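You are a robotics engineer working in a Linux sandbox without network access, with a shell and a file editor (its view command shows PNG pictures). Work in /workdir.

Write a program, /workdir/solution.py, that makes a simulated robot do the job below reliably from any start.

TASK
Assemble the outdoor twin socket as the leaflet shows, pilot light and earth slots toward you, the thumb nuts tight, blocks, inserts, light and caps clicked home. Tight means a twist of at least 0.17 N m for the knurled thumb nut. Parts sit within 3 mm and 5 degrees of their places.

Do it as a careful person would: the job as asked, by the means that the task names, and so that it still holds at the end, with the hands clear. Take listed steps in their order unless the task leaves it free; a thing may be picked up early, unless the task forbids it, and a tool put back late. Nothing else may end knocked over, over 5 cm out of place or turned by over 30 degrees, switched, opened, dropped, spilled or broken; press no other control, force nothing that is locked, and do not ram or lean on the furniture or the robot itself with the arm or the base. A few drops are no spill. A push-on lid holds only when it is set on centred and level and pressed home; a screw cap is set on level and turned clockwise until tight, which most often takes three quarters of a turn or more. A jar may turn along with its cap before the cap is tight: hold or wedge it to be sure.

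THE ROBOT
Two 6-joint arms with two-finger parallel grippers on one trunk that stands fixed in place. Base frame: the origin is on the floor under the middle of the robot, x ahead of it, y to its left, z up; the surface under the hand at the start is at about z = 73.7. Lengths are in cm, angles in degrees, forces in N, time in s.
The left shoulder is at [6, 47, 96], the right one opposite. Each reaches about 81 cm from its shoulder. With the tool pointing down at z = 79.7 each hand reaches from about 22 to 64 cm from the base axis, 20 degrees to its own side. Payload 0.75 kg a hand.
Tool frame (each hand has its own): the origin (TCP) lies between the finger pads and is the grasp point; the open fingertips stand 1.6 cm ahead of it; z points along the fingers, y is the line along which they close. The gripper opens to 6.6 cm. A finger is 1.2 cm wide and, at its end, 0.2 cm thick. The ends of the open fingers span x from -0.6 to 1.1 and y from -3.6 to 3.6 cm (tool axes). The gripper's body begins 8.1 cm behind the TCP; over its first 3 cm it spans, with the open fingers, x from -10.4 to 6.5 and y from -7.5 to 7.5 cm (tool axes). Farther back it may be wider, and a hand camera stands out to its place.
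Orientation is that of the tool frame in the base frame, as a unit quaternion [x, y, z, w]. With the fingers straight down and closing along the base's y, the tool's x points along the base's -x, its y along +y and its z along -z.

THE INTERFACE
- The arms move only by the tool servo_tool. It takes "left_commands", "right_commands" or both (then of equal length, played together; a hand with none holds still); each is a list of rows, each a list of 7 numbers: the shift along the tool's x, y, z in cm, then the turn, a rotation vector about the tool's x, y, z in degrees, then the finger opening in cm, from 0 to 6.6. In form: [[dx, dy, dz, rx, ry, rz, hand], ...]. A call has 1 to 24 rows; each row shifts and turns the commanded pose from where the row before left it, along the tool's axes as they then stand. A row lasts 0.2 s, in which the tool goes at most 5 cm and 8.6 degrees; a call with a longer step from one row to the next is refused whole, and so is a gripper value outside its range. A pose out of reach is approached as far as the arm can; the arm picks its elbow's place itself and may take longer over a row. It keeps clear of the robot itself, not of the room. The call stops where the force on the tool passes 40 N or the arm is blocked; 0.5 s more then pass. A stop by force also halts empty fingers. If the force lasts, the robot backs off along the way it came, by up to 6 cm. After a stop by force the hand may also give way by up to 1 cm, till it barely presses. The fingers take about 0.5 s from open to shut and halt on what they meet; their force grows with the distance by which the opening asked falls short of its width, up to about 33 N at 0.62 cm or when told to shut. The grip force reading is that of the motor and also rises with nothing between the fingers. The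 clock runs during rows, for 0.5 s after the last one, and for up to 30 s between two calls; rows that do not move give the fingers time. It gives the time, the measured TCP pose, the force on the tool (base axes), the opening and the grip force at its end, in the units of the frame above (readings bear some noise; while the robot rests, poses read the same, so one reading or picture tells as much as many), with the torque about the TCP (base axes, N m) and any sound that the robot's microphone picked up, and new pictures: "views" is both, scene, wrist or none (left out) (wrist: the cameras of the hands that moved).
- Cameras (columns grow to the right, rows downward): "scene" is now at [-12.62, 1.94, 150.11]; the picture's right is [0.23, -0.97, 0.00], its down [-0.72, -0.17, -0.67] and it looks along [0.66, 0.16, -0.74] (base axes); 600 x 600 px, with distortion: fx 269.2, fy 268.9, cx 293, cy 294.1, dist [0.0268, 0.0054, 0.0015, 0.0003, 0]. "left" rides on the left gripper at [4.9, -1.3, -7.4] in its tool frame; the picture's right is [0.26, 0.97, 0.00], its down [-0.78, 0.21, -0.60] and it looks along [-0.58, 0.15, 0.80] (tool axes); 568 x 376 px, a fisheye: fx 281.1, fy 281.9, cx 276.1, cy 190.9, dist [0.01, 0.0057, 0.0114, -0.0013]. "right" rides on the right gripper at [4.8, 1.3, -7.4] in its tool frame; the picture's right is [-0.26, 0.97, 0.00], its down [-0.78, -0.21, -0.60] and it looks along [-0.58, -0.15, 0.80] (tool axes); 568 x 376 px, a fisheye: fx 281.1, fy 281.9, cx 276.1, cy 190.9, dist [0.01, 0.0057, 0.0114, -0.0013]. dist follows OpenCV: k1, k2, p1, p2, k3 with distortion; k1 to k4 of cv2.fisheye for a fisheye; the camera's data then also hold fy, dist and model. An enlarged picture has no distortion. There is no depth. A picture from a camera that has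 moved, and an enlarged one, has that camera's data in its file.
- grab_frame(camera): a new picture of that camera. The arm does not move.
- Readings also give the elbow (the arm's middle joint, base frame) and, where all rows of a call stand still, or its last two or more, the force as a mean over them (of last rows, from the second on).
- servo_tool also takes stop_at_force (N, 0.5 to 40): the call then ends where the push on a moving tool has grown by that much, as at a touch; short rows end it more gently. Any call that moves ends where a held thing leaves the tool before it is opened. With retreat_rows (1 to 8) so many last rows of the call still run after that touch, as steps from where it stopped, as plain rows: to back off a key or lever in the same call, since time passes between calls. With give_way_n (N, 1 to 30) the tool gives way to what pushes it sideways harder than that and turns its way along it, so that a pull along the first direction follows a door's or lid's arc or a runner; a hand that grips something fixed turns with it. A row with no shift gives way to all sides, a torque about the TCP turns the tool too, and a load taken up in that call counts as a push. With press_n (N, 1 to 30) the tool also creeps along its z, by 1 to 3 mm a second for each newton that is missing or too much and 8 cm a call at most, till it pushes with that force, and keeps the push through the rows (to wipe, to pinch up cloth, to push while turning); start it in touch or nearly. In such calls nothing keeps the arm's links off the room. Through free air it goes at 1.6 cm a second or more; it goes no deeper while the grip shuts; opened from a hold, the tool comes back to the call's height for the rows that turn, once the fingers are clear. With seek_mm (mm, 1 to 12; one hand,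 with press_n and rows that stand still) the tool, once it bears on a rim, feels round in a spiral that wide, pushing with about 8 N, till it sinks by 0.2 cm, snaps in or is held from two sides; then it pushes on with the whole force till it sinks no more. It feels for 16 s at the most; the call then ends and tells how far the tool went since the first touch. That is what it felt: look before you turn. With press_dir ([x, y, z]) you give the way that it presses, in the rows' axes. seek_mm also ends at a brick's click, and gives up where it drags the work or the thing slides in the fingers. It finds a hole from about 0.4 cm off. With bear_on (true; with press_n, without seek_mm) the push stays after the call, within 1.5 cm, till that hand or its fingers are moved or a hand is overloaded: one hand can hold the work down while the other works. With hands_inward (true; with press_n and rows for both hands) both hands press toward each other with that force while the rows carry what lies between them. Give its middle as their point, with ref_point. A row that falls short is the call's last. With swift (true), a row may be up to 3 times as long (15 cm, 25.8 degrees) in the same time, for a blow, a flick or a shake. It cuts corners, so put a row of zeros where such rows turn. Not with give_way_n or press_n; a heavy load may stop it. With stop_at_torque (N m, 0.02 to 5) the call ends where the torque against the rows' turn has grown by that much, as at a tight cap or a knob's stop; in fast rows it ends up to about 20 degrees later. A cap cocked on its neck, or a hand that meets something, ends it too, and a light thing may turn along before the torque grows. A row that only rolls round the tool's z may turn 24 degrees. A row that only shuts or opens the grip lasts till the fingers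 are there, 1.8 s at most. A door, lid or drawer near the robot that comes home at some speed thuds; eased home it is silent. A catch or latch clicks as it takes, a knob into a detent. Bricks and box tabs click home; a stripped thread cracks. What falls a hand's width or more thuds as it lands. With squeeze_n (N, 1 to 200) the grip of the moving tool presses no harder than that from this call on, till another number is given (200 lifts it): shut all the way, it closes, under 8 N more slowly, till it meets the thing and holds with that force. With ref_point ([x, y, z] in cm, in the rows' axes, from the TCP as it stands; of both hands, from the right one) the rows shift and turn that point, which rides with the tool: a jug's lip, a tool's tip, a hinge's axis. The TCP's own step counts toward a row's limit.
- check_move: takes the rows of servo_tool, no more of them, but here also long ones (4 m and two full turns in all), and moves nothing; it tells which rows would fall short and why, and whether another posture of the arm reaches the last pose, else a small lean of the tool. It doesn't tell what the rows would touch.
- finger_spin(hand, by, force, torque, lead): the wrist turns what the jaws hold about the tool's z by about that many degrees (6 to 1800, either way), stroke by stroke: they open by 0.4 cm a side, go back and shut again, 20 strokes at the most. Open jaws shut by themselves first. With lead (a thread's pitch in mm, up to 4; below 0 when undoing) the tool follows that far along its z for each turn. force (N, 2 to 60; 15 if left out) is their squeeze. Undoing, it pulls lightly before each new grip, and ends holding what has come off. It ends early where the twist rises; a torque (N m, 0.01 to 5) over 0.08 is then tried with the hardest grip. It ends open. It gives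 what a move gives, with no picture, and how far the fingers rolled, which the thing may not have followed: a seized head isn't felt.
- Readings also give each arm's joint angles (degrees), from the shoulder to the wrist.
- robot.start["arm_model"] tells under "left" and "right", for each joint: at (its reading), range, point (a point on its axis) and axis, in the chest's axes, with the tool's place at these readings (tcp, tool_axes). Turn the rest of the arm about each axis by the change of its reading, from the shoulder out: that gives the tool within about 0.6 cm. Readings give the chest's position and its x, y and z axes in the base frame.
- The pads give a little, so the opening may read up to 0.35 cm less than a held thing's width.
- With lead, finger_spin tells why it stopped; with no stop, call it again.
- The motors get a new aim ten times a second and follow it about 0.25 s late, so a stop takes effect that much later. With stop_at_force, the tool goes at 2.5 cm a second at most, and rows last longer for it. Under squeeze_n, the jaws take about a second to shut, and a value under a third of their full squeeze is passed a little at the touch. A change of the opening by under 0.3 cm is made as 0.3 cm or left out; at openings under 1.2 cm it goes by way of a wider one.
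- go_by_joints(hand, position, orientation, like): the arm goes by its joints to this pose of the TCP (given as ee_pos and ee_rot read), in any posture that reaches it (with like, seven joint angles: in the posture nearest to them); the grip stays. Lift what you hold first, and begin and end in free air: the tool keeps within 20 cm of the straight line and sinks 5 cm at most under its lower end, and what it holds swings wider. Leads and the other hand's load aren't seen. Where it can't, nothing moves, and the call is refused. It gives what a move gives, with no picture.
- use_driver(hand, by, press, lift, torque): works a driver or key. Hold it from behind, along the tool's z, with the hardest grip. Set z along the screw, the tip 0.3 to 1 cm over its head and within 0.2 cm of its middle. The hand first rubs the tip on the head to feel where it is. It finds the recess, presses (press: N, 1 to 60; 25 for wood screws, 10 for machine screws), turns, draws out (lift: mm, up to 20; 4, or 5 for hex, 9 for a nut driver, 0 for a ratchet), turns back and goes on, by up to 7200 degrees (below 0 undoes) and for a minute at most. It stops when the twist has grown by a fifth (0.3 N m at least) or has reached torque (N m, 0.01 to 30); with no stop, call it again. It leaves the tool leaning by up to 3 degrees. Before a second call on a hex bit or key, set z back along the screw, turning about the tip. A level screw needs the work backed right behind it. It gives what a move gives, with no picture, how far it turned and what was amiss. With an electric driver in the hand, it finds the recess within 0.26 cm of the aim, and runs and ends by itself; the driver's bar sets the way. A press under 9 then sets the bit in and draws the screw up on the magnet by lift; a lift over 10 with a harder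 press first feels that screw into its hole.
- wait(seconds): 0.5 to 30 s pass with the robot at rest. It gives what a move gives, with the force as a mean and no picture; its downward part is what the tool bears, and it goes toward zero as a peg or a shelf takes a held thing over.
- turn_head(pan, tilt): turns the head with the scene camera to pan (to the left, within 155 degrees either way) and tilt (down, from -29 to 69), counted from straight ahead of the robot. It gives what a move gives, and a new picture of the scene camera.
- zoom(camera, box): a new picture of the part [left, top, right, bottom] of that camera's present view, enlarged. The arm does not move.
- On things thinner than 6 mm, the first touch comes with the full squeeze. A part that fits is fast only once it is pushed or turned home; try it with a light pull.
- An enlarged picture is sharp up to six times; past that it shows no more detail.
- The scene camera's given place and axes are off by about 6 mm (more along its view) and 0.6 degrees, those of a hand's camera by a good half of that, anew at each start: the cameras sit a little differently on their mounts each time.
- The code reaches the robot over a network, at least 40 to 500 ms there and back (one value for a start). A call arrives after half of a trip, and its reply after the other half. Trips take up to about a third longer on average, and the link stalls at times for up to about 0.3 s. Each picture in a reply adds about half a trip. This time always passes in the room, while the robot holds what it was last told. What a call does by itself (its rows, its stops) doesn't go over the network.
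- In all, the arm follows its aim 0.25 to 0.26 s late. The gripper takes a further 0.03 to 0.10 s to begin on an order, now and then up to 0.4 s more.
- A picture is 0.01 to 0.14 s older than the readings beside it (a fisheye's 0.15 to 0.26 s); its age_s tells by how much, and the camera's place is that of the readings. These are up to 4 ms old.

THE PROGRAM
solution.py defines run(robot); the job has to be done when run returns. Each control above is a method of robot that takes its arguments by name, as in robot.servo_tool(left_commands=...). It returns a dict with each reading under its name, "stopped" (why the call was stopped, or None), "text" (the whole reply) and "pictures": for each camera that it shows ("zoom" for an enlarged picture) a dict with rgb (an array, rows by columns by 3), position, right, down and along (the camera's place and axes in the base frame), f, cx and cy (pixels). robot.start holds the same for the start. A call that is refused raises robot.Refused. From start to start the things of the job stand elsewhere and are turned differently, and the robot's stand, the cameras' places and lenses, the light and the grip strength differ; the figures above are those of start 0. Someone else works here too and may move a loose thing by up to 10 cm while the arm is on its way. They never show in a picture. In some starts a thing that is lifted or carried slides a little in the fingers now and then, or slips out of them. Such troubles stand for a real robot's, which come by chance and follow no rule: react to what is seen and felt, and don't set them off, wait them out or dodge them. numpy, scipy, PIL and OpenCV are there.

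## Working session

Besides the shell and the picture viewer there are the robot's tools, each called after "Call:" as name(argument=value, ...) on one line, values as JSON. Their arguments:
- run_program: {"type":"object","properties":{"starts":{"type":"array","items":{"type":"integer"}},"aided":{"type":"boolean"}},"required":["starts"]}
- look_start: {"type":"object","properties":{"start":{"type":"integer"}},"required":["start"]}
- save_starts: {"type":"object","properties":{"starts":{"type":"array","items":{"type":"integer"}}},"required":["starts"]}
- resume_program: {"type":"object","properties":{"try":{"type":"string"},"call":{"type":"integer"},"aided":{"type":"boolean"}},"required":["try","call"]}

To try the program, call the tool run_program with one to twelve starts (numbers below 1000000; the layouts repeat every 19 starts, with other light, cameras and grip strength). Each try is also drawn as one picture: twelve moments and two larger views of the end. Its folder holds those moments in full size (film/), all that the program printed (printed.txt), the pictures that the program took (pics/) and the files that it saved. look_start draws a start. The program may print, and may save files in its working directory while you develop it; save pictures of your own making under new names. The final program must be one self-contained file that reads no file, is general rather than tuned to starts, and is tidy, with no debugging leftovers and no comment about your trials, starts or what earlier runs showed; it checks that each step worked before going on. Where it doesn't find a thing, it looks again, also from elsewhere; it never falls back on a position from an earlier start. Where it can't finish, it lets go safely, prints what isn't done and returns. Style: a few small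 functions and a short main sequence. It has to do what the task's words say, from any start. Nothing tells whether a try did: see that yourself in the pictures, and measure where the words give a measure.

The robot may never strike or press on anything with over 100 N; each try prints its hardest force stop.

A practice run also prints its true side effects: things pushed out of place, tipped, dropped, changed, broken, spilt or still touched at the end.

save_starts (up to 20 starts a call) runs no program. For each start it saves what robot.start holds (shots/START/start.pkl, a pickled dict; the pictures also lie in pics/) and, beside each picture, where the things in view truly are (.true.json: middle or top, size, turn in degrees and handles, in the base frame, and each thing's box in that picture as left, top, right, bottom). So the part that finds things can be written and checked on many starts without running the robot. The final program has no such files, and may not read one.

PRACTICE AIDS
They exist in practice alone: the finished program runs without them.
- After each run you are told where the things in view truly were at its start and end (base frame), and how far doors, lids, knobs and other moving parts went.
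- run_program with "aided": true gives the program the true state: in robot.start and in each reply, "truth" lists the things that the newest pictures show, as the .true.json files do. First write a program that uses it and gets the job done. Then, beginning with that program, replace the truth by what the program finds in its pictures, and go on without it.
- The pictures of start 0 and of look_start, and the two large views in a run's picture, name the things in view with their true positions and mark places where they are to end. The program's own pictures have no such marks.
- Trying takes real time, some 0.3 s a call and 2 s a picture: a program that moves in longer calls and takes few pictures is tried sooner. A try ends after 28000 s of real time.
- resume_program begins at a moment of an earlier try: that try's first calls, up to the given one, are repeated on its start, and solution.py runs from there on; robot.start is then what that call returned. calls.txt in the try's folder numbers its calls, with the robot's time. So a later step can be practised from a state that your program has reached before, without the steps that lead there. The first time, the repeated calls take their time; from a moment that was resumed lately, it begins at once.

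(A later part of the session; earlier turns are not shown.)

```bash
cd /workdir && cat src/f_arm.py src/g_plan.py
```

```text
# ---------------------------------------------------------------- cameras and arms

FRICTION = np.array([.28, .75, .28, .05, 0, .1])      # degrees by which a sliding joint trails its command
TRUST = np.array([.7, .6, .45, .5, .35, .6])      # the share of a joint's miss that will show again in the next move
STIFFNESS = np.array([175., 350, 350, 87, 175, 48])      # N cm per degree
OPEN = 6.6


class Setback(Exception):
    """A step did not come off; the part is looked for and taken anew."""


def picture_pose(picture):
    pose = shift(picture['position'])
    pose[:3, :3] = Rotation.from_matrix(np.array([picture[k] for k in ('right', 'down', 'along')]).T).as_matrix()
    return pose


def enlarge(robot, camera, point, radius):
    """Enlarged picture of a ball round a point that is given in the camera's frame."""
    lens = robot.start['pictures'][camera]
    off_axis = np.radians(angle(point, Z))
    middle = unit(point[:2]) * (off_axis if lens['model'] == 'fisheye' else np.tan(off_axis)) * lens['f']
    size = np.array(lens['rgb'].shape[1::-1])
    half = np.clip(lens['f'] * np.arctan(radius / norm(point)), size[0] / 12, min(size[1] / 2 - 1, lens['f'] * .7))
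    middle = np.clip(middle + [lens['cx'], lens['cy']], half, size - half)
    return robot.zoom(camera=camera, box=[int(v) for v in (*(middle - half), *(middle + half))])['pictures']['zoom']


class Arm:
    """One arm, commanded in joint angles and calibrated against the jig."""

    def __init__(self, robot, side):
        self.robot, self.side, self.opening, self.clicks = robot, side, OPEN, 0
        self.signs = np.array([-1, 1, 1, -1, 1, -1]) if side == 'left' else np.ones(6)
        self.read(robot.start)
        self.command = self.joints.copy()
        self.given_mount = self.mount = inv(forward(side, self.joints)[0]) @ picture_pose(robot.start['pictures'][side])
        self.base, self.offsets = np.eye(4), np.zeros(6)
        self.cov = np.diag(np.array([1.5, 1.5, 1.5, .1, .1, 1, 1.5, 1, 1, 3, 3, 3, .4, .4, .6, .4, .4, .4]) ** 2)
        self.rest = joints_for(side, shift(SHOULDER[side] * [1, 1.35, 1] + [19, 0, 10]) @ DOWN)

    def read(self, reply):
        get = lambda name: np.array(reply[f'{self.side}_{name}'], float)
        joints = np.delete(get('joint angles'), 2) * self.signs
        pose, slope = forward(self.side, joints)
        miss = (get('ee_pos') - pose[:3, 3]) @ pose[:3, :3]
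        self.joints = joints + slope[:3].T @ np.linalg.solve(slope[:3] @ slope[:3].T + .04 * np.eye(3), miss)
        self.width, self.reply = float(get('width')), reply
        self.force, self.torque = get('force'), get('ft_torque')
        self.clicks += 'snap' in reply['text'] or 'click' in reply['text'].partition('heard')[2]
        DEV.setdefault('trace', []).append((self.side, DEV['robot'] and DEV['robot'].n, getattr(self, 'command', joints).copy(), self.joints, self.force, self.torque))  # DEV

    def pose_at(self, joints):
        return self.base @ forward(self.side, joints + self.offsets)[0]

    @property
    def pose(self):
        return self.pose_at(self.joints)

    @property
    def resting(self):
        return abs(self.joints - self.rest).max() < 8

    def joints_at(self, pose):
        return joints_for(self.side, inv(self.base) @ pose) - self.offsets

    def camera_at(self, joints):
        """The camera's pose and its twist for each unit of the calibration; with no joints, in the tool's frame."""
        if joints is None:
            return self.mount, np.c_[np.zeros((6, 12)), adjoint(self.mount)]
        tool, slope = forward(self.side, joints + self.offsets)
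        tool = self.base @ tool
        return tool @ self.mount, np.c_[np.eye(6), adjoint(tool) @ slope, adjoint(tool @ self.mount)]

    def learn(self, view, fit, joints):
        """Takes in a sighting of the box or the fingers: a Kalman step on base, joint zeros and camera mount."""
        noise = inv(fit.info + 1e-3 * np.eye(6)) + doubt([.02] * 3 + [.05] * 3, inv(fit.pose) @ view.pose)
        base, offsets, mount, change = self.base, self.offsets, self.mount, np.zeros(18)
        for _ in range(3):
            camera, slope = self.camera_at(joints)
            gain = self.cov @ slope.T @ inv(slope @ self.cov @ slope.T + noise)
            change = gain @ (slope @ change - untwist(camera @ inv(view.pose) @ fit.pose))
            self.base, self.offsets, self.mount = twist(change[:6]) @ base, offsets + change[6:12], mount @ twist(change[12:])
        self.cov = self.cov - gain @ slope @ self.cov + np.diag((.05 * change) ** 2)

    def look(self, point, radius):
        picture = enlarge(self.robot, self.side, carry(inv(self.pose @ self.mount), [point])[0], radius)
        joints = joints_for(self.side, picture_pose(picture) @ inv(self.given_mount))
        pose, slope = self.camera_at(joints)
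        view = View(picture, pose, [(fingers_shape(round(self.width, 1)), pose @ inv(self.mount), .12)])
        view.joints, view.cov = joints, slope @ self.cov @ slope.T
        return view

    def play(self, commands, pace=1., **options):
        """Sends these joint commands as rows, with more rows between them where they lie far apart."""
        rows, pose = [], forward(self.side, self.command)[0]
        for goal in commands:
            steps = 2
            while steps > 1:
                speed = forward(self.side, self.command)[1] @ (goal - self.command)
                steps = np.ceil(max(norm(speed[:3]) / 5, norm(speed[3:]) / 15, abs(goal - self.command).max() / 15) / pace + 1e-9)
                self.command = self.command + (goal - self.command) / steps
                last, pose = pose, forward(self.side, self.command)[0]
                rows.append([*map(float, untwist(inv(last) @ pose).round(6)), float(self.opening)])
        for k in range(0, len(rows), 24):
            try:
                self.read(self.robot.servo_tool(**{f'{self.side}_commands': rows[k:k + 24], 'swift': pace > .55, **options}))
                trouble = self.reply['stopped'] or 'out of reach' * ('out of reach' in self.reply['text'])
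            except self.robot.Refused as refusal:
                trouble = f'refused: {refusal}'
            if trouble:
                self.command = self.joints.copy()
                raise Setback(trouble)

    def lead(self, path):
        """Commands that pull the joints along this path against their friction."""
        last, ahead, commands = self.joints, 0, []
        for joints in path:
            moves = abs(joints - last) > FRICTION / 8
            ahead, last = np.where(moves, np.sign(joints - last) * FRICTION, ahead), np.where(moves, joints, last)
            commands.append(last + ahead)
        return commands

    def move(self, path, pace=.8, trust=TRUST):
        """Follows a path of joint angles; where the arm comes to rest corrects the next move."""
        self.play(self.lead([*path, path[-1]]), pace)
        self.command = self.command + trust * np.clip(self.joints - path[-1], -1.2, 1.2)

    def line_to(self, pose):
        start = self.pose
        way = untwist(inv(start) @ pose)
        return self.joints_at(start @ twist(np.linspace(0 * way, way, 2 + int(norm(way[:3]) / 1.5))[1:]))

    def slide(self, pose, pace=.25, trust=TRUST):
        self.move(self.line_to(pose), pace, trust)

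    def grip(self, opening, squeeze=200):
        self.opening = min(opening, OPEN)
        self.play([self.command] * 3, .5, squeeze_n=squeeze)


# ---------------------------------------------------------------- planning

PLAY = 1.      # how much wider than a part the fingers open
REGRASP = 2.5      # the cost of putting a part down and taking it anew
EASY = 6.      # the highest cost of a pose within a stroke
Plan = collections.namedtuple('Plan', 'arm index tool span poses costs')


class Relief:
    """Heights of all that stands on the bench, widened by several margins."""
    CELL, CORNER, CELLS = .15, np.array([-40, -70]), np.array([560, 930])

    def __init__(self, things):
        heights = np.full(self.CELLS, TABLE, np.float32)
        for shape, pose in things:
            for corners, planes in zip(shape.corners, shape.solids):
                cells, planes = self.cells(carry(pose, corners)), planes @ inv(pose)
                patch = tuple(slice(c.min(), c.max() + 1) for c in cells)
                outside = (np.moveaxis(np.mgrid[patch], 0, -1) * self.CELL + self.CORNER) @ planes[:, :2].T + planes[:, 3]
                up = planes[:, 2] > .02
                top = (-outside[..., up] / planes[up, 2]).min(-1)
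                inside = (outside + top[..., None] * planes[:, 2]).max(-1) < .03
                heights[patch] = np.maximum(heights[patch], np.where(inside, top, TABLE))
        self.maps = [heights]
        for size in (3, 5, 7, 11, 15):
            self.maps.append(cv2.dilate(self.maps[-1], cv2.getStructuringElement(cv2.MORPH_ELLIPSE, (size, size))))

    def cells(self, points):
        return tuple(np.moveaxis(np.clip((points[..., :2] - self.CORNER) / self.CELL + .5, 0, self.CELLS - 1).astype(int), -1, 0))

    def room(self, points, margins):
        """For each margin, the least height of these points over what lies under and beside them."""
        cells = self.cells(points)
        return np.stack([(points[..., 2] - self.maps[k][cells]).min(-1) for k in margins], -1)

    def crowding(self, side, tools, opening):
        """The cost of having the hand at these poses: infinite where it would touch something."""
        fingers, body = hand_points(side, round(min(opening, OPEN), 1))
        cost = (self.room(carry(tools, body), (2, 3, 4)) < (.5, .8, 1.3)) @ (99, 3., 1.)
        free = cost < 99
        cost[free] += (self.room(carry(tools[free], fingers), (1, 2, 3)) < (.05, .12, .12)) @ (99, 2.5, .8)
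        return np.where(cost < 99, cost, np.inf)


def strain(joints):
    """The cost of postures: infinite out of range, and rising toward the ends of it."""
    _, shoulder, elbow, forearm, pitch, roll = np.moveaxis(joints, -1, 0)
    spare = np.stack([68.5 - shoulder, 1.5 * (elbow - 39.3), 100 - abs(forearm), pitch - 15, 118 - pitch, 166 - abs(roll)], -1)
    return np.where(spare.min(-1) > 0, ((15 - spare).clip(0) ** 2).sum(-1) / 90 + (forearm / 45) ** 2 + (roll / 200) ** 2, np.inf)


def above(tool, height):
    """The tool drawn back upward, in the plane of its fingers."""
    raised = tool.copy()
    raised[..., :3, 3] += height * unit(Z - tool[..., 2, 1:2] * tool[..., :3, 1])
    return raised


def hold_costs(arm, relief, tools, widths, wanted=True):
    """The cost of closing or opening the fingers at each of these tool poses."""
    cost = np.full(tools.shape[:-2], np.inf)
    fair = wanted & (tools[..., 2, 2] < -.45) & (abs(tools[..., 2, 1]) < .42)
    poses = tools[fair]
    cost[fair] = (strain(arm.joints_at(poses)) + 3 * (1 + poses[:, 2, 2]) + 4 * abs(poses[:, 2, 1])
                  + 1.5 * (1 + poses[:, 2, :3] @ arm.mount[:3, 2]))
    for width in np.unique(widths):
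        some = np.isfinite(cost) & (widths == width)
        cost[some] += relief.crowding(arm.side, tools[some], width + PLAY)
    return cost


def askew(part, tools, lift, lean, yaw):
    """These grasps raised, leant sideways and turned about the fingertips, and which of them still bite."""
    tips = carry(tools, [TIP])
    skew = twist(np.c_[0 * tips[:, 0], lean * unit(np.cross(tools[:, :3, 1], Z)) + yaw * Z])
    skew[:, :3, 3] = (tips + lift * Z - carry(skew, tips))[:, 0]
    pads = [[TIP + (x, 0, -.25) + a * np.outer(part.kind.widths / 2 - .3, Y) for x in (-.4, .4)] for a in SIGNS]
    inside = part.kind.shape.distance(carry(inv(part.pose) @ skew @ tools, np.array(pads)[..., None, :]))[..., 0] < 0
    return skew @ tools, inside.any(1).all(0)


def takes(arm, relief, part):
    """For each grasp: the cost of taking the part so, the tool's pose and the width that the fingers must span.

    Where the part is hard to get at, the hand may come askew and set it straight by closing."""
    kind, straight = part.kind, part.pose @ part.kind.grasps
    costs, tools, spans = hold_costs(arm, relief, straight, kind.widths), straight.copy(), kind.widths.copy()
    yaws = (0, 7) if len(kind.grasps) > 1000 else (0, -17, 17, -34, 34)
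    for lift, lean, yaw in itertools.product(np.array([0, .08, .17, .3]) * kind.height, (0, -7, 7, -14, 14, -20, 20), yaws):
        extra = 2 + 3 * lift + abs(lean) / 8 + abs(yaw) / 15
        if costs.min() > extra + 2.5:
            others, bites = askew(part, straight, lift, lean, yaw)
            span = kind.widths + .6 * (abs(yaw) // 17)
            cost = hold_costs(arm, relief, others, span, bites) + extra
            better = np.isfinite(hold_costs(arm, relief, above(others, 1.2), span, cost < costs))
            costs[better], tools[better], spans[better] = cost[better], others[better], span[better]
    return costs + part.shunned, tools, spans


def stroke_lengths(costs):
    """From the costs of poses all round a nut: how many easy ones follow each of them clockwise."""
    return np.cumprod([np.roll(costs < EASY, k, 0) for k in range(1, len(costs))], 0).sum(0)


def goal_costs(arm, relief, kind, goals, grasps, widths):
    """The cost of each grasp at each goal; a nut should come where it can be turned a long way."""
    costs = hold_costs(arm, relief, goals[:, None] @ grasps, widths)
    return costs + 50 / (stroke_lengths(costs) + 1) if kind is NUT else costs


def free_places(relief, kind):
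    """A few bare places on the mat, where a part can be put down to be taken anew."""
    space = cv2.distanceTransform((abs(relief.maps[0]) < .1).astype(np.uint8), cv2.DIST_L2, 5) * relief.CELL
    grid = np.array([(x, y, 0.) for x in range(-16, 4) for y in range(-32, 14)])
    worth = np.minimum(space[relief.cells(grid)] - kind.radius, 3.) - .02 * norm(grid - (-13, -3, 0), axis=1)
    places = []
    while len(places) < 4 and worth.max() > .5:
        places.append(grid[worth.argmax()])
        worth[norm(grid - places[-1], axis=1) < 8] = 0
    return places


def stops_for(relief, kind):
    return np.reshape([laid(kind, kind.stops, place) for place in free_places(relief, kind)], (-1, 4, 4))


def plan_moves(arms, relief, part, goals):
    """The cheapest way to one of the goals, with stops on the mat where no single grasp will do.

    Gives the first arm and grasp, all poses where it may put the part (goals first) and the cost by way of each."""
    kind = part.kind
    poses, left = goals, np.zeros(len(goals))
    first, tools, spans = zip(*(takes(arm, relief, part) for arm in arms))
    costs = [goal_costs(arm, relief, kind, goals, kind.grasps, kind.widths) for arm in arms]
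    onward = lambda: [(cost + left[:, None]).min(0) for cost in costs]
    if np.min(np.add(first, onward())) > np.min(first) + np.min(costs) + REGRASP:
        stops = stops_for(relief, kind)
        poses, left = np.r_[goals, stops], np.r_[left, np.full(len(stops), np.inf)]
        costs = [np.r_[cost, hold_costs(arm, relief, stops[:, None] @ kind.grasps, kind.widths)] for arm, cost in zip(arms, costs)]
        for _ in range(3):
            left = np.minimum(left, REGRASP + np.min([(cost + rest).min(1) for cost, rest in zip(costs, onward())], 0))
    total = np.add(first, onward())
    if not np.isfinite(total.min()):
        raise Setback('no grasp takes it to its place')
    which, index = np.unravel_index(total.argmin(), total.shape)
    log('plan', arms[which].side, 'cost %.1f take %.1f' % (total.min(), first[which][index]), 'w', kind.widths[index], 'tilt %d' % angle(-Z, tools[which][index][:3, 2]), 'skew', untwist(inv(part.pose @ kind.grasps[index]) @ tools[which][index])[3:].round(), arms[which].joints_at(tools[which][index]).round())  # DEV
    return Plan(arms[which], index, inv(part.pose) @ tools[which][index], spans[which][index], poses, costs[which][:, index] + left)


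def viewpoints(arm, relief, point, distance):
    """Tool poses that show this point to the hand's camera, their costs and the directions of view."""
    bearing = np.degrees(np.arctan2(*(point - carry(arm.base, [SHOULDER[arm.side]])[0])[1::-1]))
    side, tilt, roll = np.mgrid[-60:61:30, -15:56:10, -150:151:30].reshape(3, -1)
    gaze = arm.mount[:3, :3] @ unit(np.array([0, -.15, 1]))
    tools = (shift(point) @ turn(Z, bearing + side) @ turn(Y, -tilt) @ turn(Z, roll - side) @ DOWN
             @ shift(-arm.mount[:3, 3] - distance * gaze))
    directions = tools[:, :3, :3] @ gaze
    clear = relief.room(carry(tools, np.vstack(hand_points(arm.side, OPEN))), [4])[:, 0] > 2
    hidden = relief.room(point - directions[:, None] * np.arange(2, 12)[:, None], [3])[:, 0] < 0
    return tools, np.where(clear, strain(arm.joints_at(tools)), np.inf) + 30 * (directions[:, 2] + .84) ** 2 + 3 * hidden, directions


def travel(arm, relief, joints, load=np.zeros((0, 3))):
    """Goes to these joint angles, with the shoulder raised as far as the things on the way need."""
    points = np.vstack([*hand_points(arm.side, round(arm.width, 1)), load])
    path = np.linspace(arm.joints, joints, 3 + int((abs(joints - arm.joints) / (3.5, 4, 5, 8, 8, 12)).max()))
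    poses = np.array([arm.pose_at(q) for q in path])
    room = relief.room(carry(poses, points), [5])[:, 0]
    lift = (2.5 - room).clip(0)
    if norm(carry(poses, points) - carry(poses[0], points), axis=2).max() < 1.5:
        lift *= 0
    lift = np.maximum(lift, np.maximum(np.r_[lift[1:], 0], np.r_[0, lift[:-1]]))
    lift = np.minimum(np.maximum.accumulate(lift), np.maximum.accumulate(lift[::-1])[::-1])
    poses[:, 2, 3] += lift
    if lift[0] > .5:
        arm.slide(poses[0], .35)
    arm.move(arm.joints_at(poses[1:]))
    if lift[-1] > 0:
        arm.slide(arm.pose_at(joints))
```

```bash
cd /workdir && cat src/h_bench.py src/i_act.py
```

```text
# ---------------------------------------------------------------- the bench

KIT = {PANEL: 1, GASKET: 1, **dict.fromkeys(BLOCKS.values(), 1), NUT: 4, CAP: 2, INSERT: 2, LIGHT: 1, GROMMET: 2}
NOOKS = [(11, -5, 0), (11, 6, 0)]      # what the box hides from the head
EVERYWHERE = [(x, y, 0) for y in range(-42, 40, 13) for x in (-14, -1, 12)]


class Part:
    def __init__(self, kind, pose):
        self.kind, self.pose, self.fitted, self.clicked = kind, pose, False, False
        self.shunned = np.zeros(len(kind.grasps))

    @property
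    def middle(self):
        return middle_of(self.kind, self.pose)

    @property
    def foot(self):
        return foot_of(self.kind, self.pose)


class Bench:
    """The robot and what it knows of the things before it."""

    def __init__(self, robot):
        self.robot, self.parts, self.refuted, self.hold, self.box = robot, [], [], None, np.eye(4)
        self.arms = [Arm(robot, side) for side in ('left', 'right')]
        for arm in self.arms:
            arm.move([arm.rest])
        self.head = picture_pose(robot.turn_head(pan=0, tilt=52)['pictures']['scene'])
        self.find_jig()

    def head_view(self, point, radius):
        picture = enlarge(self.robot, 'scene', carry(inv(self.head) @ self.jig, [point])[0], radius)
        return View(picture, inv(self.jig) @ picture_pose(picture))

    def find_jig(self):
        """Tries the box at each large blue patch, and then fits the whole jig and the leaflet."""
        self.jig = shift(48, 0, 75)
        view = self.head_view((0, 0, 0), 52)
        _, _, sizes, middles = cv2.connectedComponentsWithStats(view.likeness(PANEL.colour).astype(np.uint8))
        guesses = view.on_plane(middles[np.argsort(-sizes[:, 4])[1:5]], 3) - 3 * Z
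        fits = [self.head_view(at + 3 * Z, 16).locate(BOX, shift(at), doubt([1.5, 1.5, 1.5, .6, .6, 7]), 4000) for at in guesses]
        box = max(fits, key=lambda fit: fit.score)
        self.jig = self.jig @ view.locate(BOX_ON_JIG, box.pose, 9 * inv(box.info) + doubt([.1] * 6)).pose
        self.leaflet = find_leaflet(self.head_view((20, -10, 0), 36))
        level = shift(self.jig[:3, 3]) @ turn(Z, untwist(self.jig)[5])
        for arm in self.arms:
            arm.base = inv(level)
        view = self.head_view((-2, 24, 0), 20)
        for kind, x in ((PANEL, 5), (GASKET, -10)):
            self.parts.append(Part(kind, view.locate(kind.shape, shift(x, 24, RAILS), doubt([1, 1, .1, .2, .2, 4])).pose))
        log('jig', untwist(self.jig), box.match, 'leaflet', untwist(self.leaflet))  # DEV

    def things(self, but=None):
        return [*((p.kind.shape, p.pose) for p in self.parts if p is not but), (BOX, self.box),
                (JIG, np.eye(4)), (BACK, np.eye(4)), (LEAFLET, self.leaflet), *((BODY, arm.base) for arm in self.arms)]

    def relief(self, but=None):
        return Relief(self.things(but))

    def explained(self, view, but=None):
        for thing in self.things(but):
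            view.explain(*thing)
        return view

    def missing(self, kind):
        return KIT[kind] - sum(part.kind is kind for part in self.parts)

    def loose(self, kind=None):
        return [part for part in self.parts if not part.fitted and kind in (None, part.kind)]

    def collect(self, views, places, radius):
        """Adds the missing parts that these views show round these places."""
        sights = [(min(views, key=lambda v: abs(v.project([at]) / v.size - .5).max()), at, radius) for at in np.array(places, float)]
        for kind in filter(self.missing, KIT):
            for fit in spot(kind, sights, self.missing(kind) + 2, 3):
                part = Part(kind, fit.pose)
                apart = all(shape.distance(carry(inv(pose), [part.middle]))[0] > .2 for shape, pose in self.things())
                doubts = sum(other.kind is kind and same_place(kind, other.pose, part.pose) for other in self.refuted)
                if self.missing(kind) and apart and fit.score > (.15 if kind.colour[2] else .28) + .05 * doubts ** 2:
                    self.parts.append(part)
                    log('found', kind.name, part.middle, 'tilt %d score %.2f' % (angle(fit.pose[:3, 2], Z), fit.score))  # DEV
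                    for view in views:
                        view.explain(kind.shape, fit.pose)

    def survey(self):
        """Looks for the missing parts from the head."""
        self.use(None)
        view = self.head_view((0, 0, 0), 52)
        view.covers = [(part.kind.shape, part.pose, 0) for part in self.parts]
        self.jig = self.jig @ view.locate(BOX_ON_JIG, np.eye(4), doubt([.5, .5, .02, .02, .02, 1])).pose
        views = [self.explained(self.head_view((x, y, 0), 19)) for x in (-9, 11) for y in (-34, -12, 10, 30)]
        self.collect(views, [(x, y, 0) for x in (-14, 0, 14) for y in range(-41, 40, 14)], 7.5)

    def peer(self, place):
        """Looks for the missing parts round a place with a hand's camera."""
        x, y, _ = place
        levels = [DECK + 2, DECK - .8, DECK + .6] * bool(abs(x) < 7 and abs(y) < 10.5) + [RAILS] * bool(abs(y - 24) < 9)
        places = np.array([(x, y, z) for z in [ground(np.array(place)), *levels]])
        for _, view in itertools.islice(self.close_ups(places[-1], 21, 12), 1):
            self.collect([self.explained(view)], places, 8.)
            snap('peer', view, [(p.kind.shape, p.pose) for p in self.loose()], place)  # DEV

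    def search(self, kinds, places):
        """Looks at these places in turn (None: from the head) while a part of these kinds is missing."""
        for place in places:
            if any(map(self.missing, kinds)):
                self.survey() if place is None else self.peer(place)

    def confirm(self, part):
        """Looks at a part from close by; if it is not there any more, looks for it elsewhere."""
        if not self.examine(part):
            self.parts.remove(part)
            self.search([part.kind], [part.middle])
            self.refuted.append(part)
            self.search([part.kind], [None, *NOOKS])
            raise Setback('it is not where it was')

    def nearest(self, kind, goal):
        if not self.loose(kind):
            self.search([kind], [None, *NOOKS, *EVERYWHERE])
        return min(self.loose(kind), key=lambda part: norm(part.middle - goal[:3, 3]), default=None)

    def use(self, arm):
        """Sends the other arm out of the way."""
        for other in self.arms:
            if other is not arm and not other.resting:
                travel(other, self.relief(), other.rest)

    def tip(self, change):
        """Takes note that the box has tipped onto one of its stops, or off it again."""
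        change = change if angle((change @ self.box)[:3, 2], Z) > 2.5 else inv(self.box)
        self.box = change @ self.box
        for part in self.parts:
            if ground(part.middle) == FLOOR or part.fitted:
                part.pose = change @ part.pose
        raise Setback('the box has tipped')

    def sight_box(self, arm, view, drift=1.):
        """Calibrates the arm on the box and what is fitted to it, if this view shows them well."""
        shape, play = Shape(BOX.step).add(BOX, self.box), doubt(drift * np.array([.05, .05, .03, .05, .05, .2]))
        for part in self.parts:
            if part.fitted:
                shape.add(part.kind.shape, part.pose)
        fit = view.locate(shape, np.eye(4), view.cov + 4 * play + doubt([.05] * 3 + [.2] * 3, view.pose))
        shoved = view.locate(shape, np.eye(4), view.cov + doubt([.6, .6, .4, 2, 4, 2]), 3000)
        if drift and shoved.count > 150 and shoved.match > max(fit.match + .1, .55):
            log('SHOVED', fit.match, shoved.match, untwist(shoved.pose))  # DEV
            if angle(shoved.pose[:3, 2], Z) > 3:
                self.tip(shoved.pose)
            fit, play = shoved, doubt([.6, .6, .05, .1, .1, 2])
        snap('box', view, [(shape, fit.pose)], fit.match, fit.count, untwist(fit.pose))  # DEV
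        if fit.match > .4 and fit.count > 30:
            for each in self.arms:
                each.cov[:6, :6] += play
            arm.learn(view, fit, view.joints)
            change = arm.camera_at(view.joints)[0] @ inv(view.pose)
            view.pose, view.covers = change @ view.pose, [(shape, change @ pose, grow) for shape, pose, grow in view.covers]

    def calibrate(self, arm):
        """Shows the box and its own fingers to the hand's camera, in postures as unlike as can be."""
        self.use(arm)
        relief = self.relief()
        tools, costs, _ = viewpoints(arm, relief, 6 * Z, 20)
        postures = arm.joints_at(tools[costs < costs.min() + 3])
        chosen = [postures[postures[:, 5].argmin()]]
        for _ in range(5):
            chosen.append(postures[norm((postures[:, None] - chosen) * (0, 0, 0, 1, 1, .4), axis=2).min(1).argmax()])
        for k, joints in enumerate(sorted(chosen, key=lambda q: q[5])):
            arm.opening = OPEN if k % 2 else 3.
            travel(arm, relief, joints)
            arm.grip(arm.opening)
            view = arm.look(3 * Z, 14)
            fingers, tool = fingers_shape(round(arm.width, 2)), view.covers.pop()[1]
            fit = view.locate(fingers, tool, doubt([.05] * 6) + adjoint(arm.mount) @ arm.cov[12:, 12:] @ adjoint(arm.mount).T)
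            snap('fingers', view, [(fingers, fit.pose)], fit.match, untwist(inv(tool) @ fit.pose))  # DEV
            arm.learn(view, fit, None)
            view.covers.append((fingers, fit.pose, .12))
            self.sight_box(arm, view, drift=0)
        log('calibrated', arm.side, untwist(inv(arm.base)), arm.offsets, untwist(inv(arm.given_mount) @ arm.mount))  # DEV

    def close_ups(self, point, distance, radius):
        """Yields the arm that sees this point best and its view of it, from another side each time."""
        relief = self.relief()
        options = [(arm, *viewpoints(arm, relief, point, distance)) for arm in self.arms]
        arm, tools, costs, directions = min(options, key=lambda o: np.sort(o[2])[:80].clip(0, 9).mean() + .7 * o[0].resting)
        self.use(arm)
        costs += RNG.uniform(0, .3, len(costs))
        while np.isfinite(costs.min()):
            best = np.argmin(costs + abs(arm.joints_at(tools) - arm.joints).max(1) / 200)
            costs += 32 * (directions @ directions[best] - .75).clip(0)
            arm.opening = OPEN
            travel(arm, relief, arm.joints_at(tools[best]))
            yield arm, arm.look(point, radius)

    def examine(self, part):
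        """Finds out just how a part lies, from several sides if one leaves it unclear."""
        kind, ways = part.kind, []
        for _, view in itertools.islice(self.close_ups(part.middle, 12 + kind.radius * 1.5, kind.radius + 3.5), 3):
            self.explained(view, part)
            if ways:
                fits = [seat_fit(view, kind, way.pose) for way in ways]
                ways = [fit._replace(score=fit.score + way.score) for fit, way in zip(fits, ways)]
            else:
                known = seat_fit(view, kind, part.pose)
                ways = [known._replace(score=known.score + .02), *spot(kind, [(view, part.foot, 2.)], 1, 7)]
            ways.sort(key=lambda way: -way.score)
            ways = [way for k, way in enumerate(ways) if not any(same_attitude(kind, way.pose, w.pose, 20) for w in ways[:k])]
            snap('examine', view, [(kind.shape, w.pose) for w in ways[:1]], kind.name, 'tilt %d' % angle(ways[0].pose[:3, 2], Z), np.array([(w.score, w.match) for w in ways[:3]]).ravel())  # DEV
            if ways[0].score < .1:
                return False
            part.pose = ways[0].pose
            if len(ways) == 1 or ways[0].score > ways[1].score + .05:
                break
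        return bool(ways)

    def inspect(self, arm, part, step):
        """How a part sits in its seat, as a twist from its goal; None if it is not there."""
        kind, view = part.kind, arm.look(middle_of(part.kind, step.goal), max(8, part.kind.radius + 2))
        view.covers.append((kind.shape, part.pose, .2))
        self.sight_box(arm, view)
        view.covers[1:] = [(shape, pose, -.05) for shape, pose in self.things(part)]
        guesses = [part.pose, *(shift(share * step.entry * Z) @ step.goal for share in (0, .3, .6))]
        fit = max((view.locate(kind.shape, guess, doubt([.1, .1, .2, 2, 2, 2]), 600) for guess in guesses), key=lambda f: f.score)
        off = min(untwist(inv(step.goal) @ fit.pose @ kind.twins), key=norm)
        snap('inspect', view, [(kind.shape, fit.pose)], kind.name, fit.match, fit.count, weigh(view, kind, fit).score, off)  # DEV
        if fit.match > .45:
            part.pose = fit.pose
            if norm(off[:2]) < .4 and norm(off[3:5]) < 9 and off[2] < step.entry:
                return off


# ---------------------------------------------------------------- handling

def settle(arm, tool, point, within):
    """Brings the tool to a pose until this point of it is near enough to its place."""
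    for slack in (1, 1, 1, 1.2, 1.5, 2):
        miss = (carry(arm.pose, [point]) - carry(tool, [point]))[0]
        log('      settle', miss, arm.joints - arm.joints_at(tool))  # DEV
        if norm(miss / within) < slack:
            return
        arm.slide(tool, trust=TRUST * (slack < 1.5))
    raise Setback('the hand does not get there')


def bear_down(arm, point, force):
    """Commands that make this point of the tool push with that force."""
    slope = (adjoint(shift(-point)) @ forward(arm.side, arm.joints + arm.offsets)[1])[:3]
    torques = np.degrees(force @ arm.pose[:3, :3] @ slope)
    return arm.joints + torques / STIFFNESS + FRICTION * np.clip(torques / 50, -1, 1)


def press(arm, box, point, most):
    """Presses ever harder, leaning toward the middle of the box, until something clicks; tells whether it did."""
    way = box[:3, :3] @ unit(-Z - .04 * X * carry(inv(box) @ arm.pose, [point])[0])
    clicks, newtons = arm.clicks, 6
    while newtons < 1.5 * most:
        arm.play([bear_down(arm, point, newtons * way)] * 4, .3)
        log('   push', newtons, carry(arm.pose, [point])[0], arm.force, arm.width)  # DEV
        if arm.clicks > clicks or norm(arm.force) > most:
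            break
        newtons += 5 if norm(arm.force) < 27 else 2.5
    arm.play([bear_down(arm, point, 2 * way)] * 2, .3)
    return arm.clicks > clicks


class Hold:
    """A part in a hand."""

    def __init__(self, bench, part, plan):
        arm, kind, straight = plan.arm, part.kind, part.kind.grasps[plan.index]
        self.bench, self.arm, self.part, self.width = bench, arm, part, kind.widths[plan.index]
        part.shunned += 2. * (norm(kind.grasps - straight, axis=(1, 2)) < 1)
        bench.use(arm)
        arm.opening = min(plan.span + PLAY, OPEN)
        travel(arm, bench.relief(), arm.joints_at(above(part.pose @ plan.tool, 3.5)))
        view = bench.explained(arm.look(part.middle, kind.radius + 3), part)
        fit = seat_fit(view, kind, part.pose)
        snap('pick', view, [(kind.shape, fit.pose)], fit.match, fit.count, untwist(inv(part.pose) @ fit.pose))  # DEV
        if fit.count > 30:
            if fit.match < .38:
                raise Setback('it is not where it was')
            part.pose = fit.pose
        self.origin, tool = part.pose, part.pose @ plan.tool
        settle(arm, above(tool, 1.6), TIP, (.3, .3, .6))
        settle(arm, tool, TIP, (.25, .25, .22))
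        off = untwist(shift(-TIP) @ inv(part.pose @ straight) @ arm.pose @ shift(TIP)) * (1, 0, 1, 0, 1, 0)
        self.first_grasp = self.grasp = straight @ shift(TIP) @ twist(off) @ shift(-TIP)
        bench.hold = self
        arm.grip(0)
        log('gripped', arm.width, 'of', self.width, 'force', arm.reply[arm.side + '_grip_force'], 'off', off)  # DEV
        if self.has_it():
            arm.slide(above(tool, 2.5))
        self.check()
        part.shunned /= 2

    def has_it(self):
        return abs(self.arm.width - self.width + .1) < min(.5, .4 * self.width)

    def check(self, at_box=False):
        """Makes sure that the part is in the fingers, and sees how it sits there."""
        arm, kind = self.arm, self.part.kind
        if not self.has_it():
            raise Setback('it is not in the fingers')
        view = arm.look(middle_of(kind, arm.pose @ inv(self.grasp)), max(kind.radius + 2, 6.5 * at_box))
        tool, play = view.covers[0][1], doubt((.15, .05, .15, 1.5, 4, 1.5), self.grasp @ shift(TIP))
        fit, slid = (view.locate(kind.shape, tool @ inv(self.grasp), k * play, tries) for k, tries in ((1, 600), (9, 1500)))
        fit = slid if slid.match > fit.match + .06 else fit
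        snap('held', view, [(kind.shape, fit.pose)], fit.match, untwist(shift(-TIP) @ inv(tool) @ fit.pose @ self.grasp @ shift(TIP)), 'w', arm.width, 'SLID' * (fit is slid))  # DEV
        if fit.match < .3:
            raise Setback('it has slipped')
        self.grasp = inv(fit.pose) @ tool
        if at_box:
            view.covers.append((kind.shape, fit.pose, .1))
            self.bench.sight_box(arm, view)
        self.part.pose = arm.pose @ inv(self.grasp)

    def costs_at(self, poses):
        return hold_costs(self.arm, self.bench.relief(self.part), above(poses @ self.grasp, .3), np.array([self.width - .3]))

    def carry_over(self, pose):
        load = carry(inv(self.grasp), self.part.kind.points)
        travel(self.arm, self.bench.relief(self.part), self.arm.joints_at(pose @ self.grasp), load)

    def miss(self, goal):
        return (self.arm.pose @ inv(self.grasp) - goal)[:3, 3]

    def let_go(self):
        arm = self.arm
        self.part.pose = arm.pose @ inv(self.grasp)
        arm.play([arm.joints], .3)
        arm.grip(max(self.width, arm.width) + PLAY)
        self.bench.hold = None
        arm.slide(above(arm.pose, 3.5))

    def put_down(self, pose):
        self.carry_over(shift(2 * Z) @ pose)
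        self.check()
        settle(self.arm, shift(.7 * Z) @ pose @ self.grasp, TIP, (.5, .5, .4))
        self.arm.slide(shift(-.25 * Z) @ pose @ self.grasp, .2, trust=0)
        log('put', self.miss(pose))  # DEV
        self.let_go()

    def aim(self, pose):
        """Joint angles that give the part this place and heading, with waist and elbow left as they stand."""
        arm, used, kept = self.arm, [1, 3, 4, 5], [0, 1, 2, 5]
        slope = adjoint(self.grasp) @ forward(arm.side, arm.joints + arm.offsets)[1]
        joints = arm.joints.copy()
        joints[used] += np.linalg.solve(slope[np.ix_(kept, used)], untwist(self.grasp @ inv(arm.pose) @ pose)[kept])
        return joints

    def hover(self, mouth):
        self.check(at_box=True)
        settle(self.arm, mouth @ shift(.7 * Z) @ self.grasp, inv(self.grasp)[:3, 3], (.2, .2, .35))

    def peck(self, mouth):
        """Lowers the part by the shoulder alone, and lifts it again unless it has sunk in."""
        dip = .6 * np.eye(6)[1]
        self.arm.move(self.aim(mouth) + np.outer((-.4, .3, 1), dip), .5, TRUST * (FRICTION < .2))
        log('   peck', self.miss(mouth), untwist(inv(mouth) @ self.arm.pose @ inv(self.grasp))[3:], self.arm.force)  # DEV
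        if self.miss(mouth)[2] < -.25:
            self.check(at_box=True)
            feet = carry(inv(mouth) @ self.part.pose, self.part.kind.points * (1, 1, 0))
            log('   seen', untwist(inv(mouth) @ self.part.pose), feet[:, 2].max())  # DEV
            if feet[:, 2].max() < -.2:
                return True
        self.arm.move([self.aim(mouth) - dip], .5)
        return False

    def insert(self, goal, entry):
        """Finds the seat by touch and lowers the part into it."""
        mouth = goal @ shift(entry * Z)
        self.carry_over(shift(2 * Z) @ mouth)
        for _ in range(6):
            self.hover(mouth)
            if angle(self.grasp[:3, 2], self.first_grasp[:3, 2]) > 8 and np.isinf(self.costs_at(goal[None])[0]):
                raise Setback('it has turned in the fingers')
            if any(self.peck(mouth) for _ in range(4)):
                return self.arm.slide(shift(-.3 * Z) @ goal @ self.grasp, .1, trust=0)
        raise Setback('it does not go in')
```

```bash
cd /workdir && cat src/j_nut.py src/k_main.py dev/hooks.py dev/e13.py dev/lg.sh dev/ed.py dev/env.py
```

```text
# ---------------------------------------------------------------- the thumb nuts

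def swing(arm, tools, pace, torque):
    """Carries the hand through these poses; tells whether the twist against it grew by that torque."""
    try:
        arm.play(arm.lead(arm.joints_at(tools)), pace, stop_at_torque=torque)
    except Setback as why:
        if 'torque' not in str(why):
            raise
        return True
    return False


def start_nut(hold, goal, entry):
    """Sets a nut on its stud and gives it the first turn."""
    arm, mouth = hold.arm, goal @ shift(entry * Z)
    hold.carry_over(shift(2 * Z) @ mouth)
    for k in range(24):
        if k % 4 == 0:
            hold.hover(mouth)
        dip = .6 * np.eye(6)[1]
        arm.move(hold.aim(mouth) + np.outer((-.4, .3, 1), dip), .5, TRUST * (FRICTION < .2))
        log('   peck', hold.miss(mouth), arm.force)  # DEV
        hold.check(at_box=True)
        off = untwist(inv(mouth) @ hold.part.pose)
        log('   seen', off, tlog('nut'))  # DEV
        if norm(off[:2]) < .13 and off[2] < 0:
            break
        arm.move([hold.aim(mouth) - dip], .5)
    else:
        raise Setback('it does not go on')
    arc = turn(Z, -np.arange(0, 15 * stroke_lengths(hold.costs_at(goal @ HEADINGS))[0] + 1, 10))
    swing(arm, shift((off[2] - .3) * Z) @ mouth @ arc @ hold.grasp, .9, .2)
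    log('first stroke', len(arc) * 10, untwist(inv(goal) @ arm.pose @ inv(hold.grasp)), arm.force, arm.torque)  # DEV


def longest_stroke(bench, part, goal):
    """The arm that can circle farthest round a nut, and its tool poses in clockwise order."""
    relief, grasps = bench.relief(part), NUT.grasps[:len(NUT.grasps) // 12]
    costs = np.array([hold_costs(arm, relief, (goal @ HEADINGS)[:, None] @ grasps, np.array([3.])) for arm in bench.arms])
    lengths = np.array([stroke_lengths(cost) for cost in costs])
    best = which, first, index = np.unravel_index((lengths - costs / 2).argmax(), costs.shape)
    if lengths[best] < 2:
        raise Setback('the fingers do not get at it')
    return bench.arms[which], goal @ turn(Z, 15 * (first - np.arange(lengths[best] + 1))) @ grasps[index]


def tighten(bench, part, step):
    """Turns a nut stroke by stroke, with the hand circling round the stud, until it is tight."""
    arm, arc = longest_stroke(bench, part, step.goal)
    log('arc', arm.side, len(arc) * 15 - 15, 'tilt', angle(arc[0][:3, 2], -Z), arm.joints_at(arc[[0, -1]]).round().ravel())  # DEV
    bench.use(arm)
    arm.opening = 4.
    travel(arm, bench.relief(), arm.joints_at(above(arc[0], 2.5)))
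    for n in range(60):
        off = bench.inspect(arm, part, step)
        log('  truth', tlog('nut'))  # DEV
        if off is None:
            raise Setback('it is not on its stud')
        tools = above(arc, off[2])
        settle(arm, tools[0], TIP, (.3, .3, .25))
        arm.grip(0)
        tight = swing(arm, above(tools[1:], -.05), 1.3, .13)
        log('  stroke', n, tight, untwist(inv(step.goal) @ arm.pose @ inv(tools[0]) @ step.goal), arm.force, arm.torque, arm.width)  # DEV
        if tight:
            return experiment(bench, arm, part, step, tools)
        arm.grip(4.)
        arm.move(arm.joints_at(np.r_[above(tools[::-1], .8), tools[:1]]), 1.3)
    raise Setback('it does not get tight')


# ---------------------------------------------------------------- the job

def fetch(bench, part, goals):
    """Takes a part so that it can go to one of the goals; gives the hold and that goal."""
    for _ in range(5):
        bench.confirm(part)
        plan = plan_moves(bench.arms, bench.relief(part), part, goals)
        hold = Hold(bench, part, plan)
        best = np.argmin(plan.costs + hold.costs_at(plan.poses).clip(0, 12) / 2)
        log('place', best, len(goals), plan.costs[best], untwist(plan.poses[best]), hold.arm.joints_at(plan.poses[best] @ hold.grasp).round())  # DEV
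        if best < len(goals):
            return hold, goals[best]
        hold.put_down(plan.poses[best])
    raise Setback('no grasp takes it to its place')


def set_aside(bench, part):
    for place in free_places(bench.relief(), part.kind)[:1]:
        hold, pose = fetch(bench, part, laid(part.kind, HEADINGS @ part.kind.stops[0], place))
        hold.put_down(pose)


def take_cost(bench, part, steps_done=()):
    relief = Relief(bench.things(part) + [(step.kind.shape, step.goal) for step in steps_done])
    return min(takes(arm, relief, part)[0].min() for arm in bench.arms)


def recover(bench, why):
    """After a setback: puts down what is still held, and lifts the open hands."""
    log('SETBACK', why)  # DEV
    hold = bench.hold
    if hold:
        part, arm = hold.part, hold.arm
        with contextlib.suppress(Setback):
            if hold.has_it():
                arm.slide(shift(3 * Z) @ arm.pose)
                poses = np.r_[[hold.origin], stops_for(bench.relief(part), part.kind)]
                hold.put_down(poses[hold.costs_at(poses).argmin()])
        with contextlib.suppress(Setback):
            if bench.hold:
                hold.let_go()
    bench.hold = None
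    for arm in bench.arms:
        with contextlib.suppress(Setback):
            if not arm.resting:
                arm.grip(max(arm.opening, arm.width + PLAY * (arm.opening == 0)))
                arm.slide(above(arm.pose, 3))


def clear_the_back(bench):
    """Brings forward the parts that the socket would put out of reach as it grows."""
    for _ in range(8):
        threatened = {}
        for part in bench.loose():
            if norm(part.middle) < 20:
                last = max(k for k, step in enumerate(STEPS) if step.kind is part.kind)
                now = take_cost(bench, part)
                if take_cost(bench, part, STEPS[:last]) > max(now + 1, 5):
                    threatened[part] = now
        log('threatened', [(p.kind.name, p.middle, round(c, 1)) for p, c in threatened.items()])  # DEV
        if not threatened:
            return
        try:
            set_aside(bench, min(threatened, key=threatened.get))
        except Setback as why:
            recover(bench, why)


def push_home(bench, part, most):
    """Presses on the top of a seated part with the fingertips; gives the arm and whether the part clicked."""
    kind, relief = part.kind, bench.relief()
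    spots = carry(part.pose, kind.height * Z[None] if kind.radius < 5 else rect(4.65, 5.6, .4))
    poses = turn(Z, np.arange(0, 360, 20))[:, None, None] @ turn(Y, np.arange(0, 46, 5))[:, None] @ HEADINGS[::2]
    tools = shift(spots[spots[:, 2].argmax()] + .9 * Z) @ poses.reshape(-1, 4, 4) @ DOWN @ shift(-TIP)
    costs = np.array([hold_costs(arm, relief, tools, np.array([.6 - PLAY])) for arm in bench.arms])
    which, best = np.unravel_index(costs.argmin(), costs.shape)
    arm, tool = bench.arms[which], tools[best]
    if np.isinf(costs.min()):
        raise Setback('the fingers do not get at it')
    bench.use(arm)
    arm.opening = .6
    travel(arm, relief, arm.joints_at(above(tool, 2)))
    bench.sight_box(arm, arm.look(part.middle, 8))
    settle(arm, tool, TIP, (.15, .15, .3))
    arm.slide(above(tool, -.9), .1, trust=0)
    clicked = press(arm, bench.box, TIP, most)
    arm.slide(above(tool, 3))
    arm.grip(OPEN)
    return arm, clicked


def bring(bench, part, step):
    """Takes a loose part to its seat and presses it in; gives the arm and whether the part clicked."""
    if np.isinf(take_cost(bench, part)) and len(bench.loose()) > 1:
        set_aside(bench, sorted(bench.loose(), key=lambda other: norm(other.middle - part.middle))[1])
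    hold, goal = fetch(bench, part, step.goal @ part.kind.twins)
    arm, clicks = hold.arm, hold.arm.clicks
    if part.kind is NUT:
        start_nut(hold, goal, step.entry)
    else:
        hold.insert(goal, step.entry)
        press(arm, bench.box, inv(hold.grasp)[:3, 3] if step.clicks else TIP, 29 if step.clicks else 10)
    part.clicked = arm.clicks > clicks
    hold.let_go()
    return arm


def finish(bench, arm, part, step):
    """Makes sure that a seated part is home: tight, clicked or level."""
    for _ in range(4):
        off = bench.inspect(arm, part, step)
        if off is None:
            raise Setback('it is not in its seat')
        if part.kind is NUT:
            return tighten(bench, part, step)
        if part.clicked if step.clicks else off[2] < .25 and norm(off[3:5]) < 4:
            return
        arm, clicked = push_home(bench, part, 34 if step.clicks else 14)
        part.clicked |= clicked
    raise Setback('it does not go home')


def carry_out(bench, listed):
    """Does one step of the leaflet, trying anew after setbacks; tells whether it is done."""
    for _ in range(8):
        step = listed._replace(goal=bench.box @ listed.goal)
        try:
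            part, arm = bench.nearest(step.kind, step.goal), None
            if part is None:
                return False
            if norm(part.middle - middle_of(step.kind, step.goal)) < step.entry + 1:
                for looker, _ in itertools.islice(bench.close_ups(part.middle, 13 + step.kind.radius, 8), 1):
                    arm = None if bench.inspect(looker, part, step) is None else looker
            finish(bench, arm or bring(bench, part, step), part, step)
            part.pose, part.fitted = step.goal, True
            return True
        except Setback as why:
            recover(bench, why)
    return False


def prepare(robot):
    bench = Bench(robot)
    bench.survey()
    for arm in bench.arms:
        bench.calibrate(arm)
    bench.search(KIT, [*NOOKS, None])
    clear_the_back(bench)
    return bench


def run(robot):
    bench = prepare(robot)
    left = list(itertools.dropwhile(lambda step: carry_out(bench, step), STEPS))
    bench.use(None)
    print('Not done: ' + ', '.join(step.kind.name for step in left) if left else 'The socket is assembled.')


# ================================================================ development only
import pickle, time, copy, traceback
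np.set_printoptions(precision=2, suppress=True, linewidth=220)
class Counted:
    def __init__(s, robot): s.r, s.n, s.t, s.start, s.Refused = robot, 0, 0., robot.start, robot.Refused
    def __getattr__(s, name):
        def call(**k):
            s.n += 1
            r = getattr(s.r, name)(**k); s.t = r.get('time', s.t)
            if r.get('truth'): DEV['truth'] = r['truth']['things'] if isinstance(r['truth'], dict) else r['truth']
            extra = [l for l in r['text'].split('\n') if l.strip() and not l.strip().startswith(('time', 'left_', 'right_', 'chest', 'head pan', 'left joints', 'right joints', 'stops so far'))]
            if extra and name not in ('zoom', 'turn_head'): log('  >>', ' | '.join(extra)[:300])
            return r
        return call
DEV = dict(robot=None, snaps=0, file=None)
def log(*a):
    r = DEV['robot']
    if DEV['file'] is None: DEV['file'] = open('log.txt', 'w') if r else __import__('sys').stdout
    print('[%d %.0f]' % (r.n, r.t) if r else '', *['%.2f' % x if isinstance(x, float) else x for x in a], file=DEV['file'], flush=True)
def tlog(name):
    tr = DEV.get('truth') or []
    for t in tr:
        if 'panel' in t['name']: DEV['panel'] = t
    p = DEV.get('panel')
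    if not p: return ''
    P = shift(*p['centre'][:2], p['foot_top_z'][0] + .6) @ turn(Z, p['yaw'] % 180 - 90)
    rel = [(carry(inv(P), [t['centre']])[0].round(2), t['yaw'], t['tilt']) for t in tr if name in t['name']]
    return 'T %s P %s %s %s' % (' '.join('%s %s %s' % r for r in rel if r[0][2] > -2), p['centre'], p['yaw'], p['tilt'])
def snap(name, view, items, *text):
    DEV['snaps'] += 1; n = '%03d_%s' % (DEV['snaps'], name); log('   #' + n, *text); os.makedirs('snaps', exist_ok=True)
    im = (255 * (view.rgb[..., ::-1] / 255.) ** .7).astype('u1').copy()
    for k, (s, p) in enumerate(items):
        for u in view.project(carry(p, view.visible(s, p)[0])):
            cv2.circle(im, tuple(int(x) for x in u * 16), 13, [(0, 255, 0), (255, 0, 255), (0, 255, 255)][k % 3], -1, cv2.LINE_AA, 4)
    cv2.imwrite('snaps/%s.jpg' % n, im, [cv2.IMWRITE_JPEG_QUALITY, 88])
    with open('snaps/%s.pkl' % n, 'wb') as f:
        Saver(f).dump(dict(jpg=cv2.imencode('.jpg', view.rgb[..., ::-1], [cv2.IMWRITE_JPEG_QUALITY, 97, cv2.IMWRITE_JPEG_SAMPLING_FACTOR, cv2.IMWRITE_JPEG_SAMPLING_FACTOR_444])[1], f=view.f, cx=view.centre[0] + .5, cy=view.centre[1] + .5, pose=view.pose, covers=view.covers, items=items, explained=np.packbits(view.explained)))
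def _named():
    kinds = [*BLOCKS.values(), GROMMET, GASKET, PANEL, NUT, INSERT, LIGHT, CAP]
    return {**{k.name: k for k in kinds}, **{k.name + '.shape': k.shape for k in kinds}, 'robot': DEV['robot'],
            **{k: globals()[k] for k in 'BODY BOX JIG BACK LEAFLET Shape Arm Bench Part View Fit Hold'.split()}}
class Saver(pickle.Pickler):
    def persistent_id(s, o):
        if not hasattr(s, 'ids'): s.ids = {id(v): k for k, v in _named().items() if v is not None}
        return s.ids.get(id(o))
class Loader(pickle.Unpickler):
    def persistent_load(s, k): return _named()[k]
def checkpoint(bench, name):
    r = DEV['robot']; log('CHECKPOINT', name, 'cpu %.0f' % time.process_time()); os.makedirs('state', exist_ok=True)
    lens = {c: {**p, 'rgb': np.zeros(p['rgb'].shape[:2] + (0,))} for c, p in r.start['pictures'].items()}
    with open('state/%d.pkl' % r.n, 'wb') as f: Saver(f).dump((bench, lens, r.n, r.t))
def resumed(robot):
    """The state saved at the moment that this try resumes, if any."""
    DEV['robot'] = robot = Counted(robot)
    if robot.start['time'] < 1: return robot, None
    import glob
    best = None
    for fn in sorted(glob.glob('/workdir/runs/*/state/*.pkl'), reverse=True)[:600]:
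        try: bench, lens, n, t = Loader(open(fn, 'rb')).load()
        except Exception: continue
        d = abs(t - robot.start['time']) / 30 + sum(norm(np.array(a.reply[a.side + '_joint angles']) - robot.start[a.side + '_joint angles']) for a in bench.arms)
        if best is None or d < best[0]: best = d, fn, bench, lens, n
    robot.start = {**robot.start, 'pictures': best[3]}; robot.n = best[4]; log('RESUMED', best[:2])
    return robot, best[2]
def loadsnap(fn):
    d = Loader(open(fn, 'rb')).load(); d['rgb'] = cv2.imdecode(d['jpg'], 1)[..., ::-1].copy(); v = View(d, d['pose'], d['covers'])
    v.explained = np.unpackbits(d['explained']).reshape(v.explained.shape); return v, d['items']
def experiment(bench, arm, part, step, tools):
    G = step.goal; about = lambda a, T: G @ turn(Z, a) @ inv(G) @ T
    def tr(*a): arm.look(part.middle, 8); log('   X', *a, tlog('nut'), arm.torque, '%.2f' % (arm.torque @ forward(arm.side, arm.joints)[0][:3, 2]), arm.width, arm.reply[arm.side + '_grip_force'])
    def regrip(T, sq=200):
        arm.play([arm.joints], .3); arm.grip(4.); travel(arm, bench.relief(), arm.joints_at(above(T, 1.5))); settle(arm, T, TIP, (.2, .2, .15)); arm.grip(0, sq)
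    def go(deg, per): arm.play(arm.lead(arm.joints_at(about(np.linspace(0, -deg, int(abs(deg) / per) + 1)[1:], arm.pose))), 1.7 if per > 7 else .55)
    tr('stopped')
    if bench.step == 7:
        regrip(tools[len(tools) // 2 + 1]); go(-60, 6); tr('undone')
        for k in range(18): go(4, 2); tr('ramp')
    if bench.step < 11:
        regrip(tools[0]); go(30, 3); tr('slow'); go(45, 15); tr('fast')
        if bench.step % 2: regrip(above(tools[0], -.2)); go(30, 3); tr('deep slow'); go(48, 24); tr('deep faster')
    arm.play([arm.joints], .3); arm.grip(4.); arm.slide(above(arm.pose, 3))
def run(robot):
    robot, bench = resumed(robot)
    try:
        if bench is None: bench = prepare(robot); bench.step = 0
        while bench.step < len(STEPS):
            checkpoint(bench, '%d %s' % (bench.step, STEPS[bench.step].kind.name))
            if bench.step == 11:
                for s in STEPS[7:9]:
                    p = min(bench.parts, key=lambda p: norm(p.pose - s.goal)); p.fitted = False
                    try: log('SECOND ROUND', tlog('nut')); tighten(bench, p, s)
                    except Setback as why: recover(bench, why)
                    p.fitted = True
            ok = carry_out(bench, STEPS[bench.step]); log('STEP', bench.step, ok)
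            if not ok: break
            bench.step += 1
        bench.use(None)
    except Exception: log(traceback.format_exc())
#!/bin/bash
# lg.sh run pattern
sed -E "s/ *>> (left|right) joints allow a turn about the tool's z of: \[[^]]*\]( \|)?//" runs/$1/log.txt | grep -vE '^\[[0-9]+ [0-9]+\] *$' | grep -E "${2:-.}" | grep -vE "${3:-^$}" | sed -E 's/ +/ /g; s/\[ /[/g; s/ \]/]/g' | cut -c1-200
def sub(fn,a,b):
    s=open(fn).read(); assert a in s,(fn,a); open(fn,'w').write(s.replace(a,b,1))
def between(fn,a,b,new):
    s=open(fn).read(); i=s.index(a); j=s.index(b,i) if b else len(s); open(fn,'w').write(s[:i]+new+s[j:])
import glob
for _f in sorted(glob.glob('/workdir/src/*.py'))+['/workdir/dev/hooks.py','/workdir/dev/tools.py']:
    exec(compile(open(_f).read(),_f,'exec'))
```

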